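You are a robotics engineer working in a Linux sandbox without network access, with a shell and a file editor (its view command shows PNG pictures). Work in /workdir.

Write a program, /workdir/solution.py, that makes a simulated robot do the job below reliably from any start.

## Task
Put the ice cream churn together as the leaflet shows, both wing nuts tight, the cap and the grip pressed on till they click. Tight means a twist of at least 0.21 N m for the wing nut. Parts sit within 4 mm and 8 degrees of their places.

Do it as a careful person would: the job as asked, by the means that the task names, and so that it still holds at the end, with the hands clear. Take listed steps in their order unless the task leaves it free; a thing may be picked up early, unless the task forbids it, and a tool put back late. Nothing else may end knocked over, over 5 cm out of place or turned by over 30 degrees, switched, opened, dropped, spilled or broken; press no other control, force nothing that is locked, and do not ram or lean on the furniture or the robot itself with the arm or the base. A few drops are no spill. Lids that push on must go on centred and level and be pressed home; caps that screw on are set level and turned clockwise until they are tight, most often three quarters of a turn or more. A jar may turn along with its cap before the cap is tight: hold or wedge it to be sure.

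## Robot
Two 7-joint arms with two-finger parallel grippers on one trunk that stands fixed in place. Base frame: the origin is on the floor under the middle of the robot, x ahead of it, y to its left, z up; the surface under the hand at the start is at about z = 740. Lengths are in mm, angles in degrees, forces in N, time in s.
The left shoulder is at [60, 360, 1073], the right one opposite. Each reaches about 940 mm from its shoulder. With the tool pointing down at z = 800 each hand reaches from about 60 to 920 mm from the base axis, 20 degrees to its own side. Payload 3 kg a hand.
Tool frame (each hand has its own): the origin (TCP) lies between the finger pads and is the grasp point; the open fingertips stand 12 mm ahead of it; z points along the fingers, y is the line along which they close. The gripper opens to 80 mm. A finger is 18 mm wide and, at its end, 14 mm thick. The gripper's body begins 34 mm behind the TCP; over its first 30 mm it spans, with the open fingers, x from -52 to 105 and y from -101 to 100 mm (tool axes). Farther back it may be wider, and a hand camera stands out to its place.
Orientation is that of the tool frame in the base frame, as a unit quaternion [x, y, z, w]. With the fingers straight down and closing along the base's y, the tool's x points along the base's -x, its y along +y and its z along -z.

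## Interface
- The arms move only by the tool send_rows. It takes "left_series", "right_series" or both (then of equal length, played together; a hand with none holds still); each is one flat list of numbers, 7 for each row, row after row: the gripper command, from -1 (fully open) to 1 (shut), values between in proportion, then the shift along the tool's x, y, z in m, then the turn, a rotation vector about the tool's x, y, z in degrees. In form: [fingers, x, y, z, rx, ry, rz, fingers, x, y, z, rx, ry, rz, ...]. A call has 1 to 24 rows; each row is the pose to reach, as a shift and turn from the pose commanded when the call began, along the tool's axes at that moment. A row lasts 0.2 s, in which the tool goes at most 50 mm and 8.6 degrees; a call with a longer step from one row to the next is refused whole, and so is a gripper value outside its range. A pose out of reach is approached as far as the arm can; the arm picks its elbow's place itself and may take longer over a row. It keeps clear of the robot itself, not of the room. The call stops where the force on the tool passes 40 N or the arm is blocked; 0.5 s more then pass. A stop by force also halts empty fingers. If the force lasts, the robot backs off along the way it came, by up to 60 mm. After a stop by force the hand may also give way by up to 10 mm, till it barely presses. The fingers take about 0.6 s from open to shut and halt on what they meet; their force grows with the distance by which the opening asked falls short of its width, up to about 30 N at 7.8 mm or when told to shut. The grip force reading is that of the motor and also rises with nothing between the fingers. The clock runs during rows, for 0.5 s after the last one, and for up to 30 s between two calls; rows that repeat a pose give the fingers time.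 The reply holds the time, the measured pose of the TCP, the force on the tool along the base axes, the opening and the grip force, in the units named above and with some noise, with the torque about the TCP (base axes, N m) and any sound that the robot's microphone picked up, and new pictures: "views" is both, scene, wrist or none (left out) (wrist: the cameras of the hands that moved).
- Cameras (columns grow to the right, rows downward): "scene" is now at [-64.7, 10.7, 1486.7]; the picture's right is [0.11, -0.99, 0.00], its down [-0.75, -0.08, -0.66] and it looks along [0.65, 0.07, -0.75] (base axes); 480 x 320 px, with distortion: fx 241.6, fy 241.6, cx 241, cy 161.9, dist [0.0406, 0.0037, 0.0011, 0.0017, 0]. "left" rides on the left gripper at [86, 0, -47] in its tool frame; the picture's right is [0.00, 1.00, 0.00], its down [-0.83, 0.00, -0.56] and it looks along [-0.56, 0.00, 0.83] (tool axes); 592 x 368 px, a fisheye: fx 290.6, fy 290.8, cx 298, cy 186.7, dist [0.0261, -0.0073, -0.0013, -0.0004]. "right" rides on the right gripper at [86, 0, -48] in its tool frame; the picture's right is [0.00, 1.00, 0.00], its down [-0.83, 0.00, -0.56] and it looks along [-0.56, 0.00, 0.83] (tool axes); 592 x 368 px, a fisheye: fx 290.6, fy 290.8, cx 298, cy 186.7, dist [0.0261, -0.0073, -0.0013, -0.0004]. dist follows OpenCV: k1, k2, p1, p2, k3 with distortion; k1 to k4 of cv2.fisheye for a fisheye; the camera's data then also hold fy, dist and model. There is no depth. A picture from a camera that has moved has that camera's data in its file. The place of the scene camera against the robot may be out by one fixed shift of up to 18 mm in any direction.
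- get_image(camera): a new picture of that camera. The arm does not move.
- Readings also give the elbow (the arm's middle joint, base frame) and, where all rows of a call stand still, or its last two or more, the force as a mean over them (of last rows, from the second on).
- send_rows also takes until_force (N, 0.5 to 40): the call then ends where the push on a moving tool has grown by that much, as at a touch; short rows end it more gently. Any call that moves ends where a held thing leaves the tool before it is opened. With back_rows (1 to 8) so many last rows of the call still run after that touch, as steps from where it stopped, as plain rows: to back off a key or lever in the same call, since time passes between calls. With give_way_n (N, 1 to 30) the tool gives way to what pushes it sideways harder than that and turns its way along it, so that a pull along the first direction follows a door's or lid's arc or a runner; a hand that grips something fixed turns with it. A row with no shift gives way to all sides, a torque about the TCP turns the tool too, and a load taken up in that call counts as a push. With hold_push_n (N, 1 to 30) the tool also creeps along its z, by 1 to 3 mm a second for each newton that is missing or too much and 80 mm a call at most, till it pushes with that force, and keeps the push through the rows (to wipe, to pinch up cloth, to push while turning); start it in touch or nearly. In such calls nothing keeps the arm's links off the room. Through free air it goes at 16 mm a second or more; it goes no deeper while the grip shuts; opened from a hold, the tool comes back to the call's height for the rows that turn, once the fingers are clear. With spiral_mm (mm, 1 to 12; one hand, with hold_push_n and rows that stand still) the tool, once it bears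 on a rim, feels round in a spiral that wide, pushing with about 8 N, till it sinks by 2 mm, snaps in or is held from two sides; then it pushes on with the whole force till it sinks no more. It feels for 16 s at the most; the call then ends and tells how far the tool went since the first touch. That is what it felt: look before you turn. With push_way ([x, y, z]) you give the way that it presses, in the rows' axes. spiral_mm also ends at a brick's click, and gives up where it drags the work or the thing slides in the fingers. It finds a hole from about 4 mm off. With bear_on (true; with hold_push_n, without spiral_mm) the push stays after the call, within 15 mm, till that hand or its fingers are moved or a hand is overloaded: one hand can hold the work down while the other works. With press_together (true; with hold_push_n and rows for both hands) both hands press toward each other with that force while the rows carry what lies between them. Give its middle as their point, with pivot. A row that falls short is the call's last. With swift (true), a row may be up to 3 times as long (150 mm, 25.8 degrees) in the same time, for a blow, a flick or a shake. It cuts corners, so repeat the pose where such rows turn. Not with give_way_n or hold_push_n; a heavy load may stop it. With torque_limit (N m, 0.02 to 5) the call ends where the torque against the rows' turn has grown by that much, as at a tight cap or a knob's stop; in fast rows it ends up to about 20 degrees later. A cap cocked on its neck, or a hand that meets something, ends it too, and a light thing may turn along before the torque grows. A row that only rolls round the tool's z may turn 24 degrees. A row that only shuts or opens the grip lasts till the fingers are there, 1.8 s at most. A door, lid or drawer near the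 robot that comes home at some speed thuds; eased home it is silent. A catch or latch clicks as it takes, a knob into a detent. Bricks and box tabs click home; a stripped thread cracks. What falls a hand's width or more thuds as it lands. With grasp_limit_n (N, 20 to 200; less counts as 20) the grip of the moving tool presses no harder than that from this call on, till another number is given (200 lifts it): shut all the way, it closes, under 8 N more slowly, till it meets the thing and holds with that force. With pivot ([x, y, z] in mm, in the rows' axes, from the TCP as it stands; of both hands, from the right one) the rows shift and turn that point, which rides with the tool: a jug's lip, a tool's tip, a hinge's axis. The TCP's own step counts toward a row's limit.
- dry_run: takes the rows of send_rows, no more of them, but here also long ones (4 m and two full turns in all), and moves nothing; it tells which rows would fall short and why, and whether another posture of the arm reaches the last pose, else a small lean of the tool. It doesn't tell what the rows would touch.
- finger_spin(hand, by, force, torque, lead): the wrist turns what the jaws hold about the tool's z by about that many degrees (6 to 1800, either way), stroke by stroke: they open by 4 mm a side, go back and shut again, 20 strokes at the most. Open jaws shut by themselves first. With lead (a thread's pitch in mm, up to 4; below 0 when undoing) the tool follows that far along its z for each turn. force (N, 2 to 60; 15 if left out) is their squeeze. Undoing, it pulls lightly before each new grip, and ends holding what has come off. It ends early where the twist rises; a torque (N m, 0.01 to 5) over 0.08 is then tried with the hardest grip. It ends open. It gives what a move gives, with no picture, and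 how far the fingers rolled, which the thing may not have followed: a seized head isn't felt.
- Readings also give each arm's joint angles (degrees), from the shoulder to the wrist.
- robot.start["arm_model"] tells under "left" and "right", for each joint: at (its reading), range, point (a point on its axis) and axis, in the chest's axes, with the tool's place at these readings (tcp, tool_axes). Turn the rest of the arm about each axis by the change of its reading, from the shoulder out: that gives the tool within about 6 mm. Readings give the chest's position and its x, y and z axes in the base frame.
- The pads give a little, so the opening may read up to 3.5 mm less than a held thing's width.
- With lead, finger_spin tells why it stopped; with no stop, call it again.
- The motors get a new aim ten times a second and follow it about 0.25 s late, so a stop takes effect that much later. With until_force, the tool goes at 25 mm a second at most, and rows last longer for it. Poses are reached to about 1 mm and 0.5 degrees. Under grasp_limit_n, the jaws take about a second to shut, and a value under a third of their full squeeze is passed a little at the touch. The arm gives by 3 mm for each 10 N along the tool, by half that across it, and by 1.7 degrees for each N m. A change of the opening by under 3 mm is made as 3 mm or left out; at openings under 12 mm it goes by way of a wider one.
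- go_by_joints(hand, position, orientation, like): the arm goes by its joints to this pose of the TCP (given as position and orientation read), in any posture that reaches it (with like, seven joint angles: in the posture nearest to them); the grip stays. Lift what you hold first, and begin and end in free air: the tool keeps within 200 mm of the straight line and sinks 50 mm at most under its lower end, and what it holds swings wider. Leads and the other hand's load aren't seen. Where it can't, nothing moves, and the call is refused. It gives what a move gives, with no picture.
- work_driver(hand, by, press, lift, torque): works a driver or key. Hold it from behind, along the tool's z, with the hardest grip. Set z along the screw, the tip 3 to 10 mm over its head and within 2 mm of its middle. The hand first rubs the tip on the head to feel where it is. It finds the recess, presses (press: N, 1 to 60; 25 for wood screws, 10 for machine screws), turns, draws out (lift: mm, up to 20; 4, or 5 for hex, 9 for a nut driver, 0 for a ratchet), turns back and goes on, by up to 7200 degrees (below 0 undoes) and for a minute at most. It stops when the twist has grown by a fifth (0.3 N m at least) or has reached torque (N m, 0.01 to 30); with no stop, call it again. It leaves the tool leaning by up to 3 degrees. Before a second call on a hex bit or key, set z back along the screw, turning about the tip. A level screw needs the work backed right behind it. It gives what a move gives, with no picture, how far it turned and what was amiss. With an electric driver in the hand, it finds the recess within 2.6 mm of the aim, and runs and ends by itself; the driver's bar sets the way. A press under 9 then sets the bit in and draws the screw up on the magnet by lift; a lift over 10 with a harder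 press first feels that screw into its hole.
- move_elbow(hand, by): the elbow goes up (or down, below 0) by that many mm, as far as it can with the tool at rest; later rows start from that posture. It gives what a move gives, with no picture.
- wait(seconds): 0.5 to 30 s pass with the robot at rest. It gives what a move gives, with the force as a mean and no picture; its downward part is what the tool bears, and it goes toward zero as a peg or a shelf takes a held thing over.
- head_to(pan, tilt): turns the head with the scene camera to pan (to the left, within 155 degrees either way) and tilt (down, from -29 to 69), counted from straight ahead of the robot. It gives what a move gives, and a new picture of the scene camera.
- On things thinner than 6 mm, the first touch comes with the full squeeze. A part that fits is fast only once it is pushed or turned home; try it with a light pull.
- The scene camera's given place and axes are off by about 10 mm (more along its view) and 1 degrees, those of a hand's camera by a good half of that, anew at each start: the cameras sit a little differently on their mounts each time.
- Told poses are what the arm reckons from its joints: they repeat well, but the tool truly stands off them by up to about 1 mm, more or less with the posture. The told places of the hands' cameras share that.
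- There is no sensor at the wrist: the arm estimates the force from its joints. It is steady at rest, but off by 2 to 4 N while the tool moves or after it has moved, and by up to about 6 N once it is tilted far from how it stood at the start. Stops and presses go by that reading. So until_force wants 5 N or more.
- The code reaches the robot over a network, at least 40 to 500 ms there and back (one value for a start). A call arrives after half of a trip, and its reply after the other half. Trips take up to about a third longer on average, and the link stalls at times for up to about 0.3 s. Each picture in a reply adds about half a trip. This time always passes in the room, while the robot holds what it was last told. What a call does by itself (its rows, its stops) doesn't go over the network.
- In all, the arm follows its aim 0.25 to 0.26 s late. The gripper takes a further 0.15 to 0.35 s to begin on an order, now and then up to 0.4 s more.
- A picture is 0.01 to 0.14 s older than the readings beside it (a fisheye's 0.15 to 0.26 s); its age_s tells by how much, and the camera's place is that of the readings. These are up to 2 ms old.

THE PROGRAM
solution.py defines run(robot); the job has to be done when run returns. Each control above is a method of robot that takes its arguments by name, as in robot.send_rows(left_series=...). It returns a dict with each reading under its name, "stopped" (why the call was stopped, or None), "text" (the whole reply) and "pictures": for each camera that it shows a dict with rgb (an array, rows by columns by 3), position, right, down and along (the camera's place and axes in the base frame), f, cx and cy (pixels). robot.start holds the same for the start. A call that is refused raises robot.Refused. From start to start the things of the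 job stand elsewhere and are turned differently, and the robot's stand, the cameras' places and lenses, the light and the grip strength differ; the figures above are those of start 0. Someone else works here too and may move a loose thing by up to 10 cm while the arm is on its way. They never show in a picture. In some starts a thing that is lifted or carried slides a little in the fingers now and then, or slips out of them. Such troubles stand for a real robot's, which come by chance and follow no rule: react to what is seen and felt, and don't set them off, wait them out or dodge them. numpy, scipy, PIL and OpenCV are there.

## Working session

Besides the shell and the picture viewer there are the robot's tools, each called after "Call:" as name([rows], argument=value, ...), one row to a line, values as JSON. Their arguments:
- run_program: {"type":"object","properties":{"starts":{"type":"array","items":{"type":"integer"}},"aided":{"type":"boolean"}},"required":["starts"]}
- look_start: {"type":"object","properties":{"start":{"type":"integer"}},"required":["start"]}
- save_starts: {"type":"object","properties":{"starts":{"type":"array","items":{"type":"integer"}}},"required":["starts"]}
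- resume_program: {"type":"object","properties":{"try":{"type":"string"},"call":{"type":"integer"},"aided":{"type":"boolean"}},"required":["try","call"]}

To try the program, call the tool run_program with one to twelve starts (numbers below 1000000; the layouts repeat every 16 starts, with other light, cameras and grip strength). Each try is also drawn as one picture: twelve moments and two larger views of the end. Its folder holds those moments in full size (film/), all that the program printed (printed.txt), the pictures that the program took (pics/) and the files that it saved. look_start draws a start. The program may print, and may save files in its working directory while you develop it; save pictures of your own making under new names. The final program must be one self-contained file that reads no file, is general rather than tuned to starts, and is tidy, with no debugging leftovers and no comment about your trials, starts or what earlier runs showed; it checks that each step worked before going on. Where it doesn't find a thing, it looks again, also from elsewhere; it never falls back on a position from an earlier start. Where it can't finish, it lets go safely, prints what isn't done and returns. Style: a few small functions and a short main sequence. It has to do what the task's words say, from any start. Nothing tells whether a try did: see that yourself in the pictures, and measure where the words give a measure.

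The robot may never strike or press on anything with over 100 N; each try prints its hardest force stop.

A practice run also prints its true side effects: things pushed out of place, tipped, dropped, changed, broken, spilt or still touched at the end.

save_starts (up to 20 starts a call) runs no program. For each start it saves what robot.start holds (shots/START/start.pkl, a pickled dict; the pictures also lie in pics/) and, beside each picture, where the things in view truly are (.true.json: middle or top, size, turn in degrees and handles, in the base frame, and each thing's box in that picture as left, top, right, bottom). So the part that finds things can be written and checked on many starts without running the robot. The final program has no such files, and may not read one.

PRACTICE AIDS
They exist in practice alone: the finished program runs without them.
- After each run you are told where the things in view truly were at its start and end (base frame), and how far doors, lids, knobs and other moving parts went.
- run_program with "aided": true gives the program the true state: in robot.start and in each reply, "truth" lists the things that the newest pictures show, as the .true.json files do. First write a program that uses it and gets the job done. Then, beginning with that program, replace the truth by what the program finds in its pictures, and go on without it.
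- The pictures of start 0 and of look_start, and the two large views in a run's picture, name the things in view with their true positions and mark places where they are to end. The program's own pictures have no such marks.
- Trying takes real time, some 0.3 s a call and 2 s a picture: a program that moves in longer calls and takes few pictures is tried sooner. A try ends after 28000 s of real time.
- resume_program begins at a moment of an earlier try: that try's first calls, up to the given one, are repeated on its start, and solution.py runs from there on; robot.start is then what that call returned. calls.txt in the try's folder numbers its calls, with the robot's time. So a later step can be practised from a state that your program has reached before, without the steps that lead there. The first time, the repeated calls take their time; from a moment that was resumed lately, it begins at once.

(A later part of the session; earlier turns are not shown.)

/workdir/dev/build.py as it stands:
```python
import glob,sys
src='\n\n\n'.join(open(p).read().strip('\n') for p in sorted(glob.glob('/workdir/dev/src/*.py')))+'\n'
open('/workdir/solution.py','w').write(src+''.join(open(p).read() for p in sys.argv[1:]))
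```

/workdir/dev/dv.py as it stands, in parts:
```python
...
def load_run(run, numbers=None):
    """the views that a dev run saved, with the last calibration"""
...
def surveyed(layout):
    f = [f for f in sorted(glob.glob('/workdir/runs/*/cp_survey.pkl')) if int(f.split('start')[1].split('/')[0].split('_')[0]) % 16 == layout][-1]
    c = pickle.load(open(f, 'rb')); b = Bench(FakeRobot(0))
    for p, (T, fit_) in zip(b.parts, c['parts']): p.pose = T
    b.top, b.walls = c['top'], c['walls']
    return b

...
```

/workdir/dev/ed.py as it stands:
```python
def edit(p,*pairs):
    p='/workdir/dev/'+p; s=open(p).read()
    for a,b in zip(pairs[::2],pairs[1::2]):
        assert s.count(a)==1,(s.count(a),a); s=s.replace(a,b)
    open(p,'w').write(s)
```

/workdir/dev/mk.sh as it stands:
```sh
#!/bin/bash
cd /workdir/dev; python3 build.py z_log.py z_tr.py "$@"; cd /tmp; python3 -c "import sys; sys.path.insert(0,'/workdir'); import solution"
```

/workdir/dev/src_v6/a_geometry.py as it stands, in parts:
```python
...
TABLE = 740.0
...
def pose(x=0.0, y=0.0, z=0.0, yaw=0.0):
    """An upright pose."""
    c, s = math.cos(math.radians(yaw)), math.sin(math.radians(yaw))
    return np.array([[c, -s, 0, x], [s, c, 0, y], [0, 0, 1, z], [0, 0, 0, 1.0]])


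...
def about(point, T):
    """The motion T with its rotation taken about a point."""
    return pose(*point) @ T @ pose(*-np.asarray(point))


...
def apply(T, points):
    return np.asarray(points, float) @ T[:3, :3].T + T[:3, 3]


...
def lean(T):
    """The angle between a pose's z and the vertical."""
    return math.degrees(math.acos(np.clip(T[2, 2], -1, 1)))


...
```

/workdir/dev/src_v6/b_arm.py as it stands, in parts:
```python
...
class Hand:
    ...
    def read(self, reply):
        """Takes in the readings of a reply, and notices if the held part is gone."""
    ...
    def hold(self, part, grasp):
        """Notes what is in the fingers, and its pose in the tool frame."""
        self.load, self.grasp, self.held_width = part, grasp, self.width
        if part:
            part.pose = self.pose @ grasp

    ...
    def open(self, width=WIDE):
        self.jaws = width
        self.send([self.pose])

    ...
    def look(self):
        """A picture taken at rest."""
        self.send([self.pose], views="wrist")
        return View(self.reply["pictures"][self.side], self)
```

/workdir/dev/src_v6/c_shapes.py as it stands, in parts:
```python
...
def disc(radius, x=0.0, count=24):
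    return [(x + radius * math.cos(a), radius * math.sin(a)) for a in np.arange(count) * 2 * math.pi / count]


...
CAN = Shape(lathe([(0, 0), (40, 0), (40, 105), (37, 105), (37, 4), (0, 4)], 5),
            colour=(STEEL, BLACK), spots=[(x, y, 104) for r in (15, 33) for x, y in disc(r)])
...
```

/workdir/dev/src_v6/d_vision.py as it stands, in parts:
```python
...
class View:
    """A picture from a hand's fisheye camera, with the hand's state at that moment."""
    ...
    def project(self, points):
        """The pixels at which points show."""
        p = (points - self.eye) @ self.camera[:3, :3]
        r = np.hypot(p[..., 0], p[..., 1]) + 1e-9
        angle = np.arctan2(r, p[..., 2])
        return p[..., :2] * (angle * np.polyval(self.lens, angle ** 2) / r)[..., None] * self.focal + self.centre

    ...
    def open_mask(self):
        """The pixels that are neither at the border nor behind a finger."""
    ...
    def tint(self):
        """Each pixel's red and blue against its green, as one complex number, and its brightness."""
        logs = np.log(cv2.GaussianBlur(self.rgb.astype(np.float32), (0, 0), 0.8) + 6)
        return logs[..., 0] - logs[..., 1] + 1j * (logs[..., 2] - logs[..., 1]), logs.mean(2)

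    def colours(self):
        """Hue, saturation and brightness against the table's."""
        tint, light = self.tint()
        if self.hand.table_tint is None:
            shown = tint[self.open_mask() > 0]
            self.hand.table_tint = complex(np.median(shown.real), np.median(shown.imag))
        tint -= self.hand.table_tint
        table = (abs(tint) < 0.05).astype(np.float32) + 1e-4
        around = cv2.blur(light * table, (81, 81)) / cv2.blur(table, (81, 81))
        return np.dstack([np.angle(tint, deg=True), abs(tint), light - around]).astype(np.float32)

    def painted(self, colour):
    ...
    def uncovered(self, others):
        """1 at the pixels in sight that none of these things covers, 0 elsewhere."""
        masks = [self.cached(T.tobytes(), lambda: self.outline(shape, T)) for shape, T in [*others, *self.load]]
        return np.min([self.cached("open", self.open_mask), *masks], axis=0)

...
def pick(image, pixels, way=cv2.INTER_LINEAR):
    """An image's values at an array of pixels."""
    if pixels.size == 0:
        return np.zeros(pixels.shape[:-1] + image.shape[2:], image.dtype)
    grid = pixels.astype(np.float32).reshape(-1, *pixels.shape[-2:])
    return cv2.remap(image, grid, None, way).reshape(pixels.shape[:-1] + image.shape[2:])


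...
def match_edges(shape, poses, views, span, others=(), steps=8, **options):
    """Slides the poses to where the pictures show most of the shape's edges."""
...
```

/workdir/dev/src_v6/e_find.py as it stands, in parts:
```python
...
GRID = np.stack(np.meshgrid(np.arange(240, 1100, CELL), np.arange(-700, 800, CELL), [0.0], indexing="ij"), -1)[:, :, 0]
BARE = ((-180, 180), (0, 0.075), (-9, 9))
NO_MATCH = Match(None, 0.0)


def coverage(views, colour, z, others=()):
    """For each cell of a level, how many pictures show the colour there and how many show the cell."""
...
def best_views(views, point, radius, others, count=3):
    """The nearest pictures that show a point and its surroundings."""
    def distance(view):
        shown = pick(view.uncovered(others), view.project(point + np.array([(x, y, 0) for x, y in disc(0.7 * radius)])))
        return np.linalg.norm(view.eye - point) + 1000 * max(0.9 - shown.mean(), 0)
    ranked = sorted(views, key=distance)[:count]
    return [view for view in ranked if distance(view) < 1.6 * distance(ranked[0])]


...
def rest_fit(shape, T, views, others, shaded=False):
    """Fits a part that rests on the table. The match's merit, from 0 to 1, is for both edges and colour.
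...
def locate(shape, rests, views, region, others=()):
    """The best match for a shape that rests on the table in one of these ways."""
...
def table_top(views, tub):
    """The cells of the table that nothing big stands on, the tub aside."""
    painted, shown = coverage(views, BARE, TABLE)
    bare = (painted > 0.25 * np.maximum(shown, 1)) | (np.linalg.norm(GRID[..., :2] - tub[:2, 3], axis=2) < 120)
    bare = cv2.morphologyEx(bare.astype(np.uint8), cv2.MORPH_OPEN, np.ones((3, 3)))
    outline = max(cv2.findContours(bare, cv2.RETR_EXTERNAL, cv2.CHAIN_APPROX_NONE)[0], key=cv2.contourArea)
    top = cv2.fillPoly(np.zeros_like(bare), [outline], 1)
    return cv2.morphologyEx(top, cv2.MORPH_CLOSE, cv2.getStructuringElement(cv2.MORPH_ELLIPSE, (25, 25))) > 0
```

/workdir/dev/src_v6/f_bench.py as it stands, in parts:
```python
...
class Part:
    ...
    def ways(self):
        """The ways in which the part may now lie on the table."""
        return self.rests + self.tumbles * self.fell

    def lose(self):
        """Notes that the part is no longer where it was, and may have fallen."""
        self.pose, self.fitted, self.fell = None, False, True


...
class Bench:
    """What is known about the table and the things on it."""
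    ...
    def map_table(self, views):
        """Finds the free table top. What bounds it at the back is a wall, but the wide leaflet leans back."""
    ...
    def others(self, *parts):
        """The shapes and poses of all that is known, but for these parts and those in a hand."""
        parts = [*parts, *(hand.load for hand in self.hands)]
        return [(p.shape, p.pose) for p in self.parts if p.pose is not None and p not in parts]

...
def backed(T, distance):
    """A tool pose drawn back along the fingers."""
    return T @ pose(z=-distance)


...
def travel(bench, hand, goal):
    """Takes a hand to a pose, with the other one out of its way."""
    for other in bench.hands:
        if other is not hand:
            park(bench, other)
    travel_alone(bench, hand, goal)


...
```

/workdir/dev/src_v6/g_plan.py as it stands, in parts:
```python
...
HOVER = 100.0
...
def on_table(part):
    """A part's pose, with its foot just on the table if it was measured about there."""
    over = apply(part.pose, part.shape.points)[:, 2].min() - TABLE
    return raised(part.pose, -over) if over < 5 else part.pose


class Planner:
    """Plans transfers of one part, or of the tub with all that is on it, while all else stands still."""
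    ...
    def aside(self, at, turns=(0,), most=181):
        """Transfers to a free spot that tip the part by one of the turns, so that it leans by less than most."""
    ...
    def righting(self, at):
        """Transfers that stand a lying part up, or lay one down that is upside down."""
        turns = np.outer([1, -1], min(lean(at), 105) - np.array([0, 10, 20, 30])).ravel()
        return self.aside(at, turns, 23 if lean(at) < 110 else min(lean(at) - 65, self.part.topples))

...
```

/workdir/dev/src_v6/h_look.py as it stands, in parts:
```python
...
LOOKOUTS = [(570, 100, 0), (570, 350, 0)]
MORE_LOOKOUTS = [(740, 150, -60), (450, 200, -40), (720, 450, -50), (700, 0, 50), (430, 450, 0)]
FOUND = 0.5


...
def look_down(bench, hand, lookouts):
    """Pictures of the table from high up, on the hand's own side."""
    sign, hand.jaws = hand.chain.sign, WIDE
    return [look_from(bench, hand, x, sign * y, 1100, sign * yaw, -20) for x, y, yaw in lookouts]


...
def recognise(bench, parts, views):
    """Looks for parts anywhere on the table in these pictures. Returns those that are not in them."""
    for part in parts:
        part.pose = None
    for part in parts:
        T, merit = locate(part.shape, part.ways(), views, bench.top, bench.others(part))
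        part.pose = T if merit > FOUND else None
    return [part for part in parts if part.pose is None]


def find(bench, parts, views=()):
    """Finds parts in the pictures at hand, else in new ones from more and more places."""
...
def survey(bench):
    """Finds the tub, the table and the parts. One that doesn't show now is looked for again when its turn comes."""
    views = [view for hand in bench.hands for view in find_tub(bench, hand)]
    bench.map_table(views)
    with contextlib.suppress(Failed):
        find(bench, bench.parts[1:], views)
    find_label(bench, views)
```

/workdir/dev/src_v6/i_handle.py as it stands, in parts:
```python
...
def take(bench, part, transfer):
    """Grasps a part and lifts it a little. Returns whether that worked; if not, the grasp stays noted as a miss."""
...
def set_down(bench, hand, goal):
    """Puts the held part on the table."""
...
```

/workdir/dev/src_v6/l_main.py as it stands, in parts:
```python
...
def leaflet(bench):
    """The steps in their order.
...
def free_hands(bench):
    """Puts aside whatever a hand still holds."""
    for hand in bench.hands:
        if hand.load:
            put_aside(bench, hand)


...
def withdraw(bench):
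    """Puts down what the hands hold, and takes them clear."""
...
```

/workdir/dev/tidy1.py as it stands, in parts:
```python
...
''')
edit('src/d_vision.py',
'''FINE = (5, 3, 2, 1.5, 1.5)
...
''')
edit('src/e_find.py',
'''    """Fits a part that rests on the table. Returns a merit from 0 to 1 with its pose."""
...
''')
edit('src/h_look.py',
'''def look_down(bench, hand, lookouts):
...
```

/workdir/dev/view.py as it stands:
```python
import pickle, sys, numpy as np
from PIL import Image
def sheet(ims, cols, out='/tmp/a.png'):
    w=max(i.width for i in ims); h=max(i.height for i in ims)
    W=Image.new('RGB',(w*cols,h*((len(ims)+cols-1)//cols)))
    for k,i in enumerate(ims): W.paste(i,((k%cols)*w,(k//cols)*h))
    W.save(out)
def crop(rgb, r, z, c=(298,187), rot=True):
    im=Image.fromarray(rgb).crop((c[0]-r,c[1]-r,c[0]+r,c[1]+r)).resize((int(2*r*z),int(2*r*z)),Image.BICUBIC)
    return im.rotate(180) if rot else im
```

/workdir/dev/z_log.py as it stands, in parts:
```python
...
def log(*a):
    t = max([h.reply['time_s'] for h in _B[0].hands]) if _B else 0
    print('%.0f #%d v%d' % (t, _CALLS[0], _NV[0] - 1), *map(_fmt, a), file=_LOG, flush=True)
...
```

View /tmp/a.png

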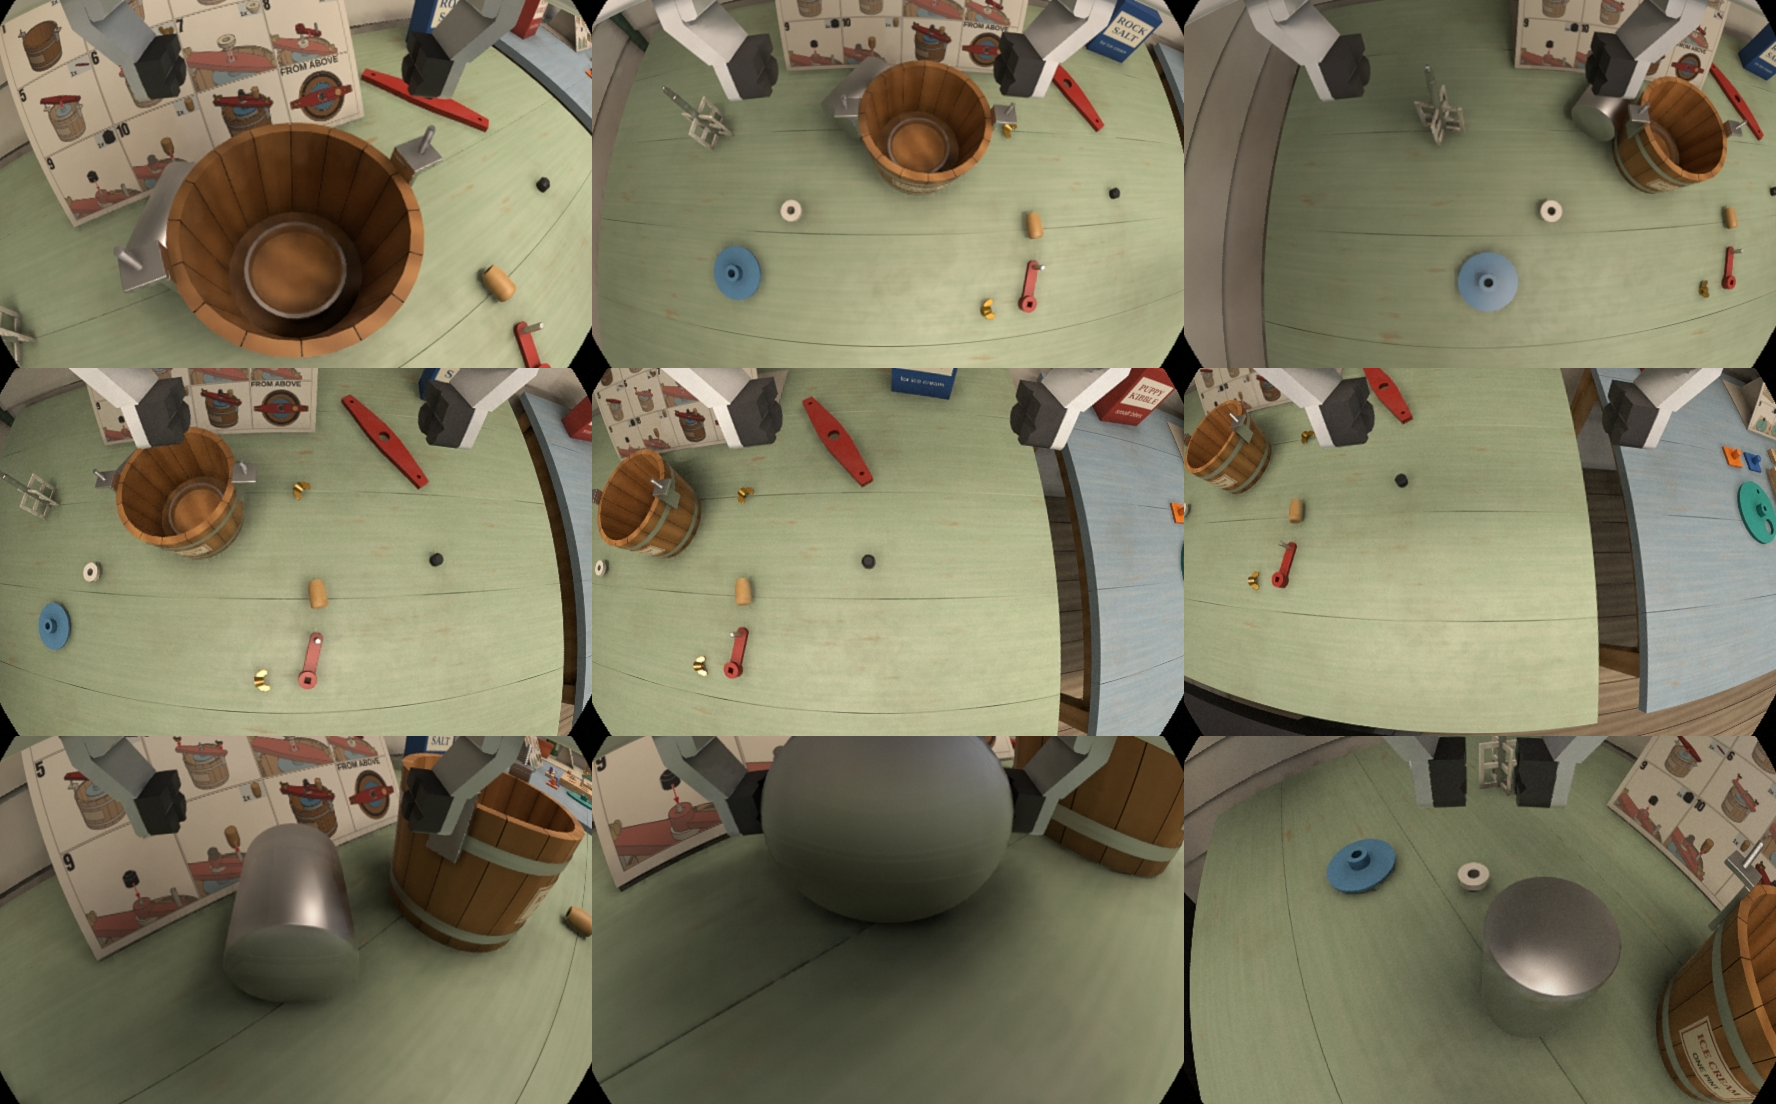

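```bash
cd /workdir/dev && cat > /tmp/t.py <<'E'
import sys; sys.path.insert(0, '/workdir/dev')
from dv import *
ks = [0, 1, 7, 8, 9, 12, 119, 121, 159]
V, H, b = load_run('058_start106', ks)
print([h.table_tint for h in H.values()], [h.mount for h in H.values()])
im = Image.new('RGB', (592 * 3, 368 * 3))
for i, k in enumerate(ks): im.paste(Image.fromarray(V[k].rgb).rotate(180), (592 * (i % 3), 368 * (i // 3))); print(k, V[k].d['side'], np.median(V[k].rgb[60:250, 150:450], axis=(0, 1)))
im.save('/tmp/a.png')
c = pickle.load(open('/workdir/runs/058_start106/cp_survey.pkl', 'rb'))
for p, (T, f) in zip(b.parts, c['parts']): print(p.name, None if T is None else (apply(T, p.shape.middle), round(lean(T))))
E
python3 /tmp/t.py
```

```text
[(-0.00153350830078125-0.1434464454650879j), (-0.0015888214111328125-0.10563468933105469j)] [array([ 1.92, -1.59,  7.73,  0.61, -0.05,  0.03]), array([ -9.75,  -1.11, -10.5 ,   0.2 ,  -0.2 ,  -0.28])]
0 left [240. 241. 209.]
1 left [188. 196. 164.]
7 right [254. 254. 222.]
8 right [255. 255. 252.]
9 right [138. 112.  74.]
12 right [201. 174. 137.]
119 right [225. 240. 203.]
121 right [247. 255. 223.]
159 right [191. 200. 168.]
tub (array([619.3, 111.9, 822. ]), 0)
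lid (array([455.3 , 267.16, 751.57]), 0)
yoke None
crank (array([462.27,  68.46, 757.46]), 0)
can (array([779.39,   7.48, 791.68]), 0)
wing nut (array([ 671.35, -199.42,  745.35]), 100)
wing nut (array([ 813.67, -171.64,  750.21]), 0)
grip (array([875.12,  47.4 , 752.58]), 90)
bush (array([799.67, 170.63, 749.48]), 0)
dasher (array([769.87, 347.7 , 823.69]), 0)
cap (array([747.78, 146.09, 747.09]), 0)
```

View /tmp/a.png

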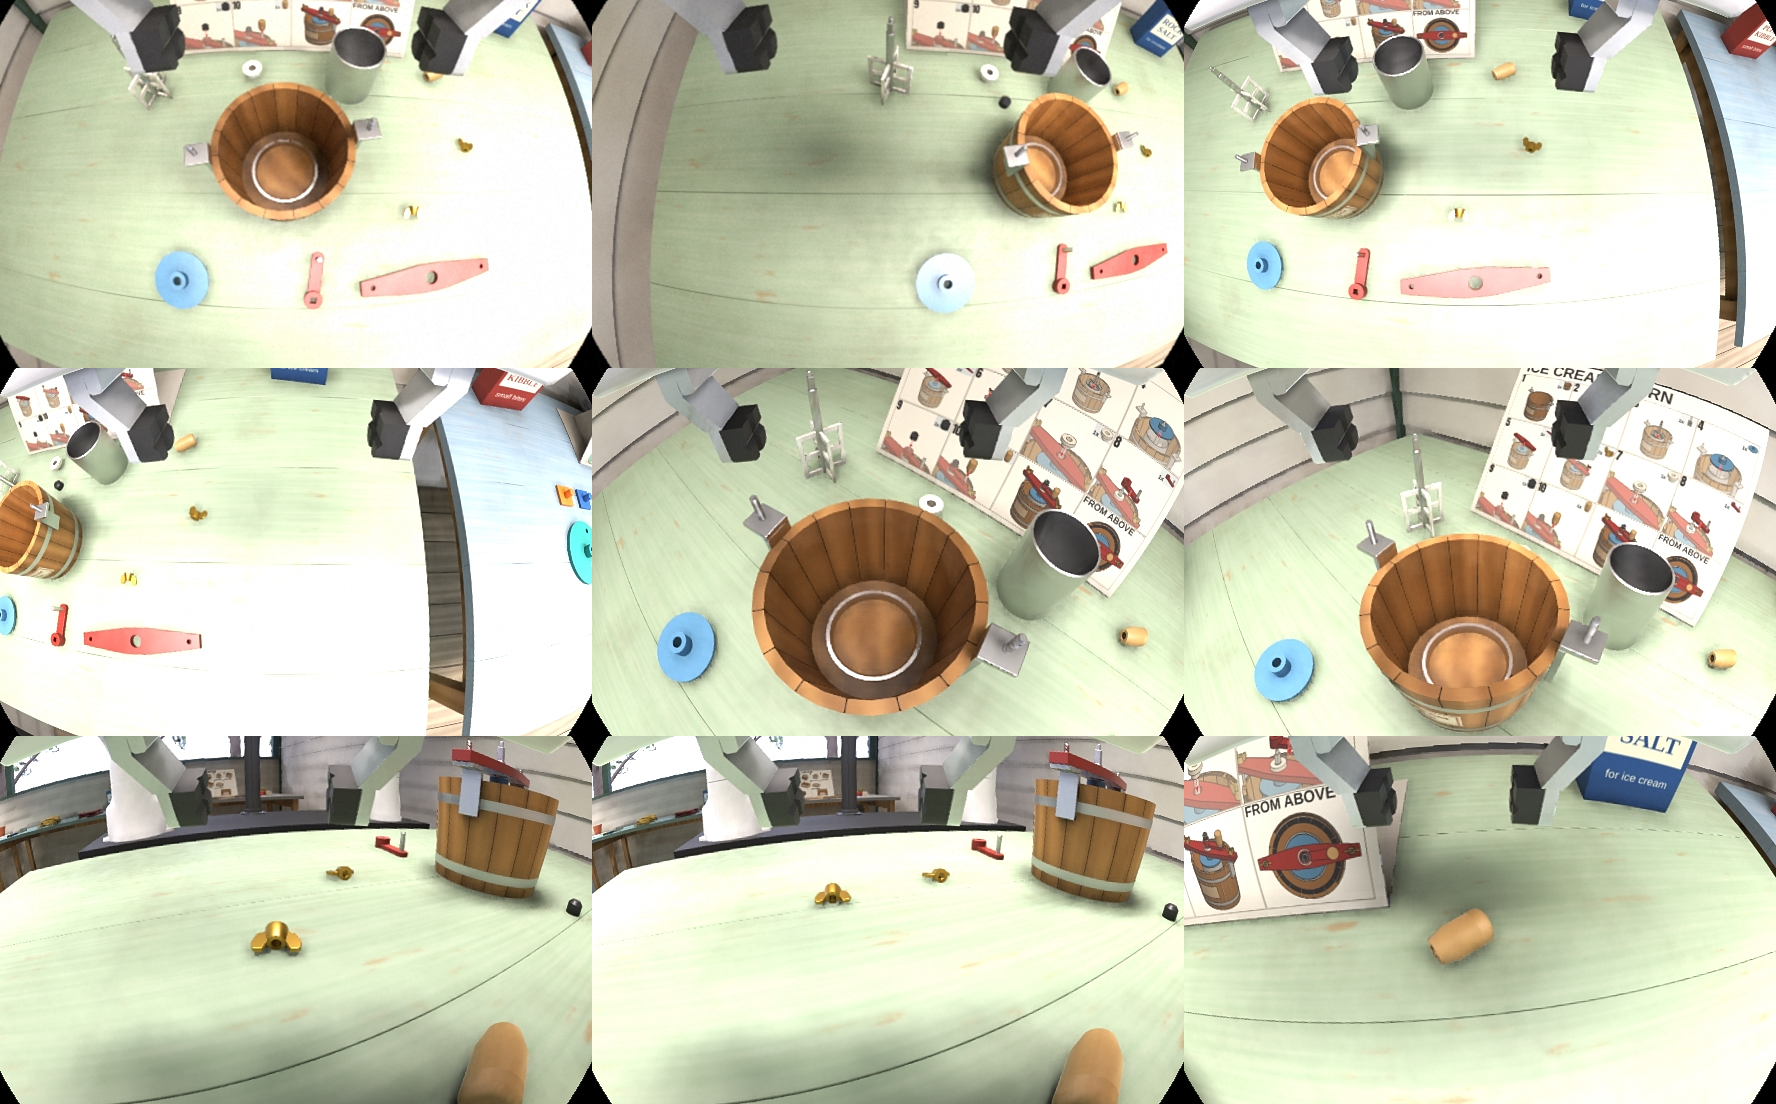

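```bash
cd /workdir/dev && cat > /tmp/t.py <<'E'
import sys; sys.path.insert(0, '/workdir/dev')
from dv import *
V, H, b = load_run('058_start106', range(28)); views = list(V.values())
c = pickle.load(open('/workdir/runs/058_start106/cp_survey.pkl', 'rb')); b.tub.pose = c['parts'][0][0]
painted, shown = coverage(views[:14], BARE, TABLE)
a = np.hstack([c['top'] * 255, np.clip(painted / np.maximum(shown, 1) * 255, 0, 255), surveyed(10).top * 255 if 0 else pickle.load(open('/workdir/runs/052_start90/cp_survey.pkl', 'rb'))['top'] * 255]).astype(np.uint8)
Image.fromarray(a[::-1, ::-1]).resize((1688, 322)).save('/tmp/a.png')
everywhere = pickle.load(open('/workdir/runs/052_start90/cp_survey.pkl', 'rb'))['top']
for n, vs in (('14', views[:14]), ('all', views)):
  for p in b.parts[1:]: p.pose = None
  for p in b.parts[1:]:
    m = locate(p.shape, p.ways(), vs, everywhere, b.others(p)); p.pose = m.pose if m.merit > 0.5 else None
    print(n, p.name, '%.2f' % m.merit, None if m.pose is None else apply(m.pose, p.shape.middle))
E
python3 /tmp/t.py
```

```text
14 lid 0.79 [455.3  267.16 751.57]
14 yoke 0.77 [ 456.37 -109.47  745.23]
14 crank 0.74 [462.27  68.46 757.46]
14 can 0.82 [779.39   7.48 791.68]
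14 wing nut 0.77 [ 671.35 -199.42  745.35]
14 wing nut 0.48 [ 810.78 -167.74  746.5 ]
14 grip 0.45 [ 807.89 -158.85  752.4 ]
14 bush 0.70 [799.67 170.63 749.48]
14 dasher 0.60 [769.87 347.7  823.69]
14 cap 0.65 [747.78 146.09 747.09]
all lid 0.79 [455.3  267.16 751.58]
all yoke 0.74 [ 456.31 -109.72  744.99]
all crank 0.74 [462.27  68.46 757.46]
all can 0.82 [779.32   7.53 791.74]
all wing nut 0.81 [ 671.55 -199.85  745.29]
all wing nut 0.51 [ 813.67 -171.64  750.21]
all grip 0.78 [ 810.15 -158.41  752.02]
all bush 0.70 [799.67 170.63 749.48]
all dasher 0.00 None
all cap 0.65 [747.78 146.09 747.09]
```

View /tmp/a.png

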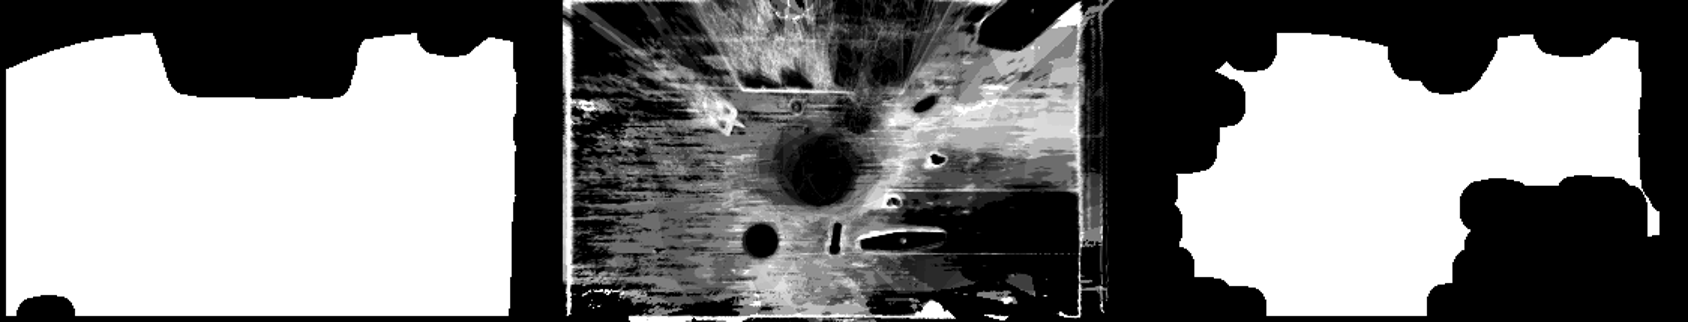

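```bash
cd /workdir/dev && cat > /tmp/t.py <<'E'
import sys; sys.path.insert(0, '/workdir/dev')
from dv import *
V, H, b = load_run('058_start106', [0, 1, 7, 8])
for k, v in V.items():
    px = v.rgb[150:330, 60:400].reshape(-1, 3).astype(float); t = v.tint()[0][150:330, 60:400].ravel()
    print(k, [(lo, np.median(px[m], axis=0).astype(int).tolist(), round(float(np.median(t[m].imag)), 2)) for lo in (130, 170, 195, 210, 225, 240) if (m := (px[:, 2] >= lo) & (px[:, 2] < lo + 12) & (px[:, 1] > px[:, 0] - 5)).sum() > 50])
rows = {}
for d in sorted(glob.glob('/workdir/runs/0[3-5]*_start*')):
    s = int(d.split('start')[1].split('_')[0])
    if s in rows or not os.path.exists(d + '/v008.pkl') or not os.path.exists(d + '/cp_survey.pkl'): continue
    sh = []
    for k in (0, 1, 7, 8):
        rgb = cv2.imdecode(pickle.load(open(f'{d}/v{k:03d}.pkl', 'rb'))['pic']['rgb'], 1); sh.append((rgb[..., 1] >= 250).mean())
    rows[s] = (os.path.basename(d), round(max(sh[:2]), 2), round(max(sh[2:]), 2))
print(len(rows)); print(sorted(rows.values(), key=lambda r: -max(r[1:]))[:22])
E
python3 /tmp/t.py; grep -l -E "(look_for|plan can|find_again can).* can.*l(9|18)0|can slipped" ../runs/*/log.txt
```

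```text
0 [(130, [158, 165, 135], -0.2), (170, [202, 211, 176], -0.18), (195, [229, 240, 201], -0.17), (210, [246, 254, 216], -0.16), (225, [255, 255, 230], -0.1), (240, [255, 255, 246], -0.03)]
1 [(130, [159, 167, 136], -0.2), (170, [201, 211, 176], -0.18), (195, [226, 238, 199], -0.18), (210, [243, 253, 215], -0.15), (225, [255, 255, 230], -0.1), (240, [255, 255, 246], -0.04)]
7 [(130, [153, 164, 136], -0.19), (170, [198, 208, 176], -0.16), (195, [223, 238, 201], -0.16), (210, [238, 253, 215], -0.16), (225, [254, 255, 231], -0.1), (240, [255, 255, 243], -0.04)]
8 [(130, [140, 138, 138], -0.0), (170, [179, 177, 177], -0.01), (195, [227, 242, 204], -0.17), (210, [239, 254, 215], -0.16), (225, [254, 255, 231], -0.09), (240, [255, 255, 245], -0.03)]
85
[('058_start106', np.float64(0.41), np.float64(0.65)), ('052_start1010', np.float64(0.28), np.float64(0.0)), ('050_start1005', np.float64(0.0), np.float64(0.12)), ('043_start73', np.float64(0.11), np.float64(0.0)), ('052_start84', np.float64(0.0), np.float64(0.11)), ('056_start4', np.float64(0.11), np.float64(0.03)), ('058_start103', np.float64(0.08), np.float64(0.0)), ('055_start95', np.float64(0.07), np.float64(0.0)), ('050_start2050', np.float64(0.02), np.float64(0.06)), ('058_start109', np.float64(0.01), np.float64(0.06)), ('045_start65', np.float64(0.0), np.float64(0.05)), ('052_start91', np.float64(0.05), np.float64(0.0)), ('036_start45', np.float64(0.0), np.float64(0.03)), ('040_start57', np.float64(0.01), np.float64(0.0)), ('040_start59', np.float64(0.01), np.float64(0.0)), ('040_start60', np.float64(0.0), np.float64(0.01)), ('045_start89', np.float64(0.0), np.float64(0.01)), ('056_start3', np.float64(0.0), np.float64(0.01)), ('058_start107', np.float64(0.0), np.float64(0.01)), ('034_start35', np.float64(0.0), np.float64(0.0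)), ('034_start39', np.float64(0.0), np.float64(0.0)), ('034_start41', np.float64(0.0), np.float64(0.0))]
../runs/016_start7/log.txt
../runs/034_start35/log.txt
../runs/036_start43/log.txt
../runs/045_start70/log.txt
../runs/045_start83/log.txt
../runs/055_start96/log.txt
../runs/055_start97/log.txt
../runs/058_start108/log.txt
../runs/058_start110/log.txt
```

```bash
cd /workdir/dev && cat > t_glare.py <<'E'
"""t_glare.py runs...: the survey's pictures with both cameras made brighter; checked against a good survey of the layout"""
from dv import *
import re
level_ = float(os.environ.get('LEVEL', 0))
GOOD = {s % 16: f'052_start{s}' for s in (80, 81, 82, 84, 85, 86, 87, 88, 90, 91)}
for run in sys.argv[1:]:
    L = open(f'/workdir/runs/{run}/log.txt').read(); m = re.search(r'v(\d+) CHECKPOINT survey', L)
    V, H, b = load_run(run, set(range(int(m.group(1)) + 1)))
    c = pickle.load(open(f'/workdir/runs/{GOOD[10] if run == "058_start106" else run}/cp_survey.pkl', 'rb')); views = []; gain = {}
    for h in H.values(): h.table_tint = None
    for v in V.values():
        h = H[v.d['side']]
        if level_:
            gain.setdefault(h, level_ / np.median(v.rgb[60:250, 150:450, 1])); v.d['pic']['rgb'] = np.clip(v.rgb * gain[h], 0, 255).astype(np.uint8)
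        h.pose = v.d['pose']; h.width = v.d['width']; views.append(View(v.d['pic'], h)); views[-1].colours()
    b.tub.pose = c['parts'][0][0]; b.map_table(views[:14]); out = []; more = iter([views[14:18], views[18:]])
    import dv; dv.look_down = lambda b, h, l: next(more) if h.side == 'left' else []
    t = time.time()
    with contextlib.suppress(Failed): find(b, b.parts[1:], views[:14])
    for p in b.parts[1:]:
        true = [T for q, (T, _) in zip(b.parts, c['parts']) if q.shape is p.shape and T is not None]
        if p.pose is None: out.append(p.name + ' missing')
        elif min(np.linalg.norm(apply(p.pose, p.shape.middle) - apply(T, p.shape.middle)) for T in true) > 8: out.append(p.name + ' WRONG')
    lf = lambda w: (w[(abs(w[:, 1] - 50) < 120) & (w[:, 2] < 745)][:, 0].min(initial=9999))
    print(run, len(views), 'top %.2f +%.2f' % ((b.top & c['top']).sum() / c['top'].sum(), (b.top & ~c['top']).sum() / c['top'].sum()), 'leaflet %d/%d' % (lf(b.walls), lf(c['walls'])), 'lean %d/%d' % (len(np.unique(b.walls[:, 0])) > 300, len(np.unique(c['walls'][:, 0])) > 300), out, 't%.0f' % (time.time() - t), flush=True)
E
R="058_start106 052_start1010 052_start80 052_start81 052_start82 052_start85 052_start87 052_start88"; LEVEL=0 ./par.sh t_glare.py 058_start106 052_start1010; LEVEL=245 ./par.sh t_glare.py 052_start80 052_start81 052_start82 052_start85 052_start87 052_start88
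cat > /tmp/p.py <<'E'
import sys; sys.path.insert(0, '/workdir/dev')
from ed import edit
edit('src/d_vision.py', '''        """Hue, saturation and brightness against the table's."""
        tint, light = self.tint()
        if self.hand.table_tint is None:
            shown = tint[self.open_mask() > 0]
''', '''        """Hue, saturation and brightness against the table's. Wide burnt-out areas get the saturation of GLARE."""
        (tint, light), burnt = self.tint(), self.rgb[..., 1] > 249
        if self.hand.table_tint is None:
            shown = tint[self.open_mask() > burnt]
''', '''        return np.dstack([np.angle(tint, deg=True), abs(tint), light - around]).astype(np.float32)
''', '''        glare = burnt & (cv2.blur(burnt.astype(np.float32), (81, 81)) > 0.35)
        return np.dstack([np.angle(tint, deg=True), np.where(glare, -1, abs(tint)), light - around]).astype(np.float32)
''')
edit('src/e_find.py', '''BARE = ((-180, 180), (0, 0.075), (-9, 9))
''', '''BARE = ((-180, 180), (0, 0.075), (-9, 9))
GLARE = ((-180, 180), (-1, -1), (-9, 9))
''', '''    """The nearest pictures that show a point and its surroundings."""
    def distance(view):
        shown = pick(view.uncovered(others), view.project(point + np.array([(x, y, 0) for x, y in disc(0.7 * radius)])))
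        return np.linalg.norm(view.eye - point) + 1000 * max(0.9 - shown.mean(), 0)
''', '''    """The nearest pictures that show a point and its surroundings, without glare if that can be had."""
    def distance(view):
        pixels = view.project(point + np.array([(x, y, 0) for x, y in disc(0.7 * radius)]))
        shown, glare = (pick(mask, pixels).mean() for mask in (view.uncovered(others), view.painted(GLARE)))
        return np.linalg.norm(view.eye - point) + 1000 * max(0.9 - shown, 0) + 200 * glare
''', '''    painted, shown = coverage(views, BARE, TABLE)
    bare = (painted > 0.25 * np.maximum(shown, 1)) | (np.linalg.norm(GRID[..., :2] - tub[:2, 3], axis=2) < 120)
''', '''    (painted, shown), (glare, _) = (coverage(views, colour, TABLE) for colour in (BARE, GLARE))
    bare = painted + 0.27 * glare > 0.25 * np.maximum(shown, 1)
    bare |= np.linalg.norm(GRID[..., :2] - tub[:2, 3], axis=2) < 120
''')
E
python3 /tmp/p.py; echo AFTER;  LEVEL=0 ./par.sh t_glare.py 058_start106 052_start1010; LEVEL=245 ./par.sh t_glare.py 052_start80 052_start81 052_start82 052_start85 052_start87 052_start88
```

```text
058_start106 28 top 0.66 +0.05 leaflet 860/848 lean 0/1 ['yoke missing', 'wing nut missing'] t18
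052_start1010 14 top 1.00 +0.00 leaflet 852/852 lean 1/1 [] t6
052_start80 14 top 0.23 +0.00 leaflet 676/832 lean 1/1 ['lid missing', 'yoke missing', 'can missing', 'wing nut missing', 'wing nut missing', 'grip missing', 'bush missing', 'dasher missing'] t14
052_start81 14 top 0.72 +0.02 leaflet 824/812 lean 1/1 ['yoke missing', 'crank missing'] t13
052_start82 14 top 0.61 +0.01 leaflet 828/840 lean 1/1 ['wing nut missing', 'grip missing', 'cap WRONG'] t22
052_start85 15 top 0.76 +0.03 leaflet 860/856 lean 1/1 [] t7
052_start87 14 top 0.81 +0.00 leaflet 812/812 lean 1/1 [] t8
052_start88 14 top 0.90 +0.00 leaflet 784/788 lean 1/1 [] t11
AFTER
058_start106 28 top 1.00 +0.01 leaflet 848/848 lean 1/1 [] t5
052_start1010 14 top 1.00 +0.00 leaflet 844/852 lean 1/1 [] t7
052_start80 14 top 1.00 +0.00 leaflet 828/832 lean 1/1 [] t7
052_start81 14 top 0.99 +0.00 leaflet 808/812 lean 1/1 [] t6
052_start82 14 top 0.97 +0.01 leaflet 840/840 lean 1/1 ['wing nut missing'] t22
052_start85 15 top 1.00 +0.00 leaflet 856/856 lean 1/1 [] t6
052_start87 14 top 1.00 +0.01 leaflet 808/812 lean 1/1 [] t6
052_start88 14 top 1.00 +0.00 leaflet 788/788 lean 1/1 [] t7
```

```bash
cd /workdir/dev && cat > /tmp/p.py <<'E'
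import sys; sys.path.insert(0, '/workdir/dev')
from ed import edit
edit('src/d_vision.py', "tint[self.open_mask() > burnt]", "tint[(self.open_mask() > 0) & ~burnt]")
edit('src/h_look.py', '''    """Looks for parts anywhere on the table in these pictures. Returns those that are not in them."""
    for part in parts:
        part.pose = None
    for part in parts:
        T, merit = locate(part.shape, part.ways(), views, bench.top, bench.others(part))
        part.pose = T if merit > FOUND else None
''', '''    """Looks for parts anywhere on the table in these pictures, the clear ones first. Returns those not found."""
    for part in parts:
        part.pose = None
    for least, part in itertools.product((SURE, FOUND), parts):
        if part.pose is None:
            T, merit = locate(part.shape, part.ways(), views, bench.top, bench.others(part))
            part.pose = T if merit > least else None
''', "FOUND = 0.5\n", "FOUND, SURE = 0.5, 0.62\n")
E
python3 /tmp/p.py; cd ../runs; for r in 016_start7 034_start35 036_start43 045_start70 045_start83 055_start96 055_start97 058_start110; do echo $r; grep -E "can slipped|look_for.*l(9|18)0|find_again can.*l(9|18)0" $r/log.txt | head -4 | cut -c1-120; done; grep -c . /dev/null; for f in 0[4-5]*/log.txt; do grep -h -o -E "(sight|set_down|steer|slide_on|lower_[a-z]*|put_aside) FAILED the .* slipped" $f | head -50; done | sed 's/.*the //' | sort | uniq -c
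```

```text
016_start7
119 #42 v17 sight FAILED the can slipped out of the fingers
119 #42 v17 the can slipped out of the fingers
034_start35
163 #54 v21 sight FAILED the can slipped out of the fingers
163 #54 v21 place FAILED the can slipped out of the fingers
036_start43
113 #42 v17 sight FAILED the can slipped out of the fingers
113 #42 v17 place FAILED the can slipped out of the fingers
045_start70
113 #43 v17 sight FAILED the can slipped out of the fingers
113 #43 v17 place FAILED the can slipped out of the fingers
236 #89 v34 look_for -> None <994.2 613.3 780.0 y-141.9 l90.0>
356 #134 v51 look_for -> None <859.5 774.0 779.9 y38.1 l90.0>
045_start83
117 #43 v17 sight FAILED the can slipped out of the fingers
117 #43 v17 place FAILED the can slipped out of the fingers
055_start96
116 #45 v17 sight FAILED the can slipped (test)
116 #45 v17 place FAILED the can slipped (test)
1415 #674 v190 look_for -> None <656.8 -150.8 749.0 y47.4 l90.0>
055_start97
104 #44 v18 sight FAILED the can slipped out of the fingers
104 #44 v18 place FAILED the can slipped out of the fingers
241 #112 v46 look_for -> None <728.5 285.7 765.8 y10.2 l90.0>
275 #127 v53 look_for -> None <728.6 285.9 766.0 y10.2 l90.0>
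058_start110
108 #46 v20 sight FAILED the can slipped out of the fingers
108 #46 v20 place FAILED the can slipped out of the fingers
170 #73 v31 sight FAILED the can slipped out of the fingers
170 #73 v31 place FAILED the can slipped out of the fingers
0
      8 bush slipped
      7 can slipped
      2 cap slipped
      3 crank slipped
      8 dasher slipped
      7 grip slipped
     10 lid slipped
     26 wing nut slipped
      5 yoke slipped
```

```bash
cd /workdir/dev && cat > e27.py <<'E'
def run(robot):
    b = Bench(robot); survey(b); steps = {s.part: s for s in leaflet(b)}; part = b.can
    rng = np.random.default_rng(int(b.tub.pose[0, 3] * 100))
    for k in range(2):
        try:
            P = Planner(b, part); trs = list(itertools.islice((t for t in P.aside(on_table(part), [-90, 90]) if t.hold.width == 80), 40))
            tr = trs[rng.integers(len(trs))]
            if not take(b, part, tr): continue
            set_down(b, tr.hand, tr.goal); true = part.pose
            part.lose(); views = [v for h in b.hands for v in look_down(b, h, LOOKOUTS)]
            T, merit = rest_fit(CAN, match_edges(CAN, [true], views, 40, b.others(part), 16)[0], best_views(views, true[:3, 3], 60, b.others(part)), b.others(part))
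            part.pose = T; pickle.dump(T, open('can_%03d.pkl' % (_NV[0] - 1), 'wb')); log('TRUE', T, T[:3, 2], merit)
            if k: part.pose = about(apply(T, CAN.middle), pose(yaw=180)) @ T
            for _ in range(3):
                tr = next(Planner(b, part).righting(on_table(part)))
                if take(b, part, tr): set_down(b, tr.hand, tr.goal); break
            log('STOOD', part.pose)
            if k:
                tr = next(Planner(b, part).aside(on_table(part)))
                tr.hand.jaws = 16; travel(b, tr.hand, backed(part.pose @ tr.tool, HOVER)); tr.hand.look()
                [look_down(b, h, LOOKOUTS) for h in b.hands]; log('OVER', part.pose)
        except (Failed, StopIteration, ValueError) as e:
            log('TROUBLE', repr(e)); free_hands(b); break
    withdraw(b)
E
./mk.sh e27.py
```

```text
(no output)
```

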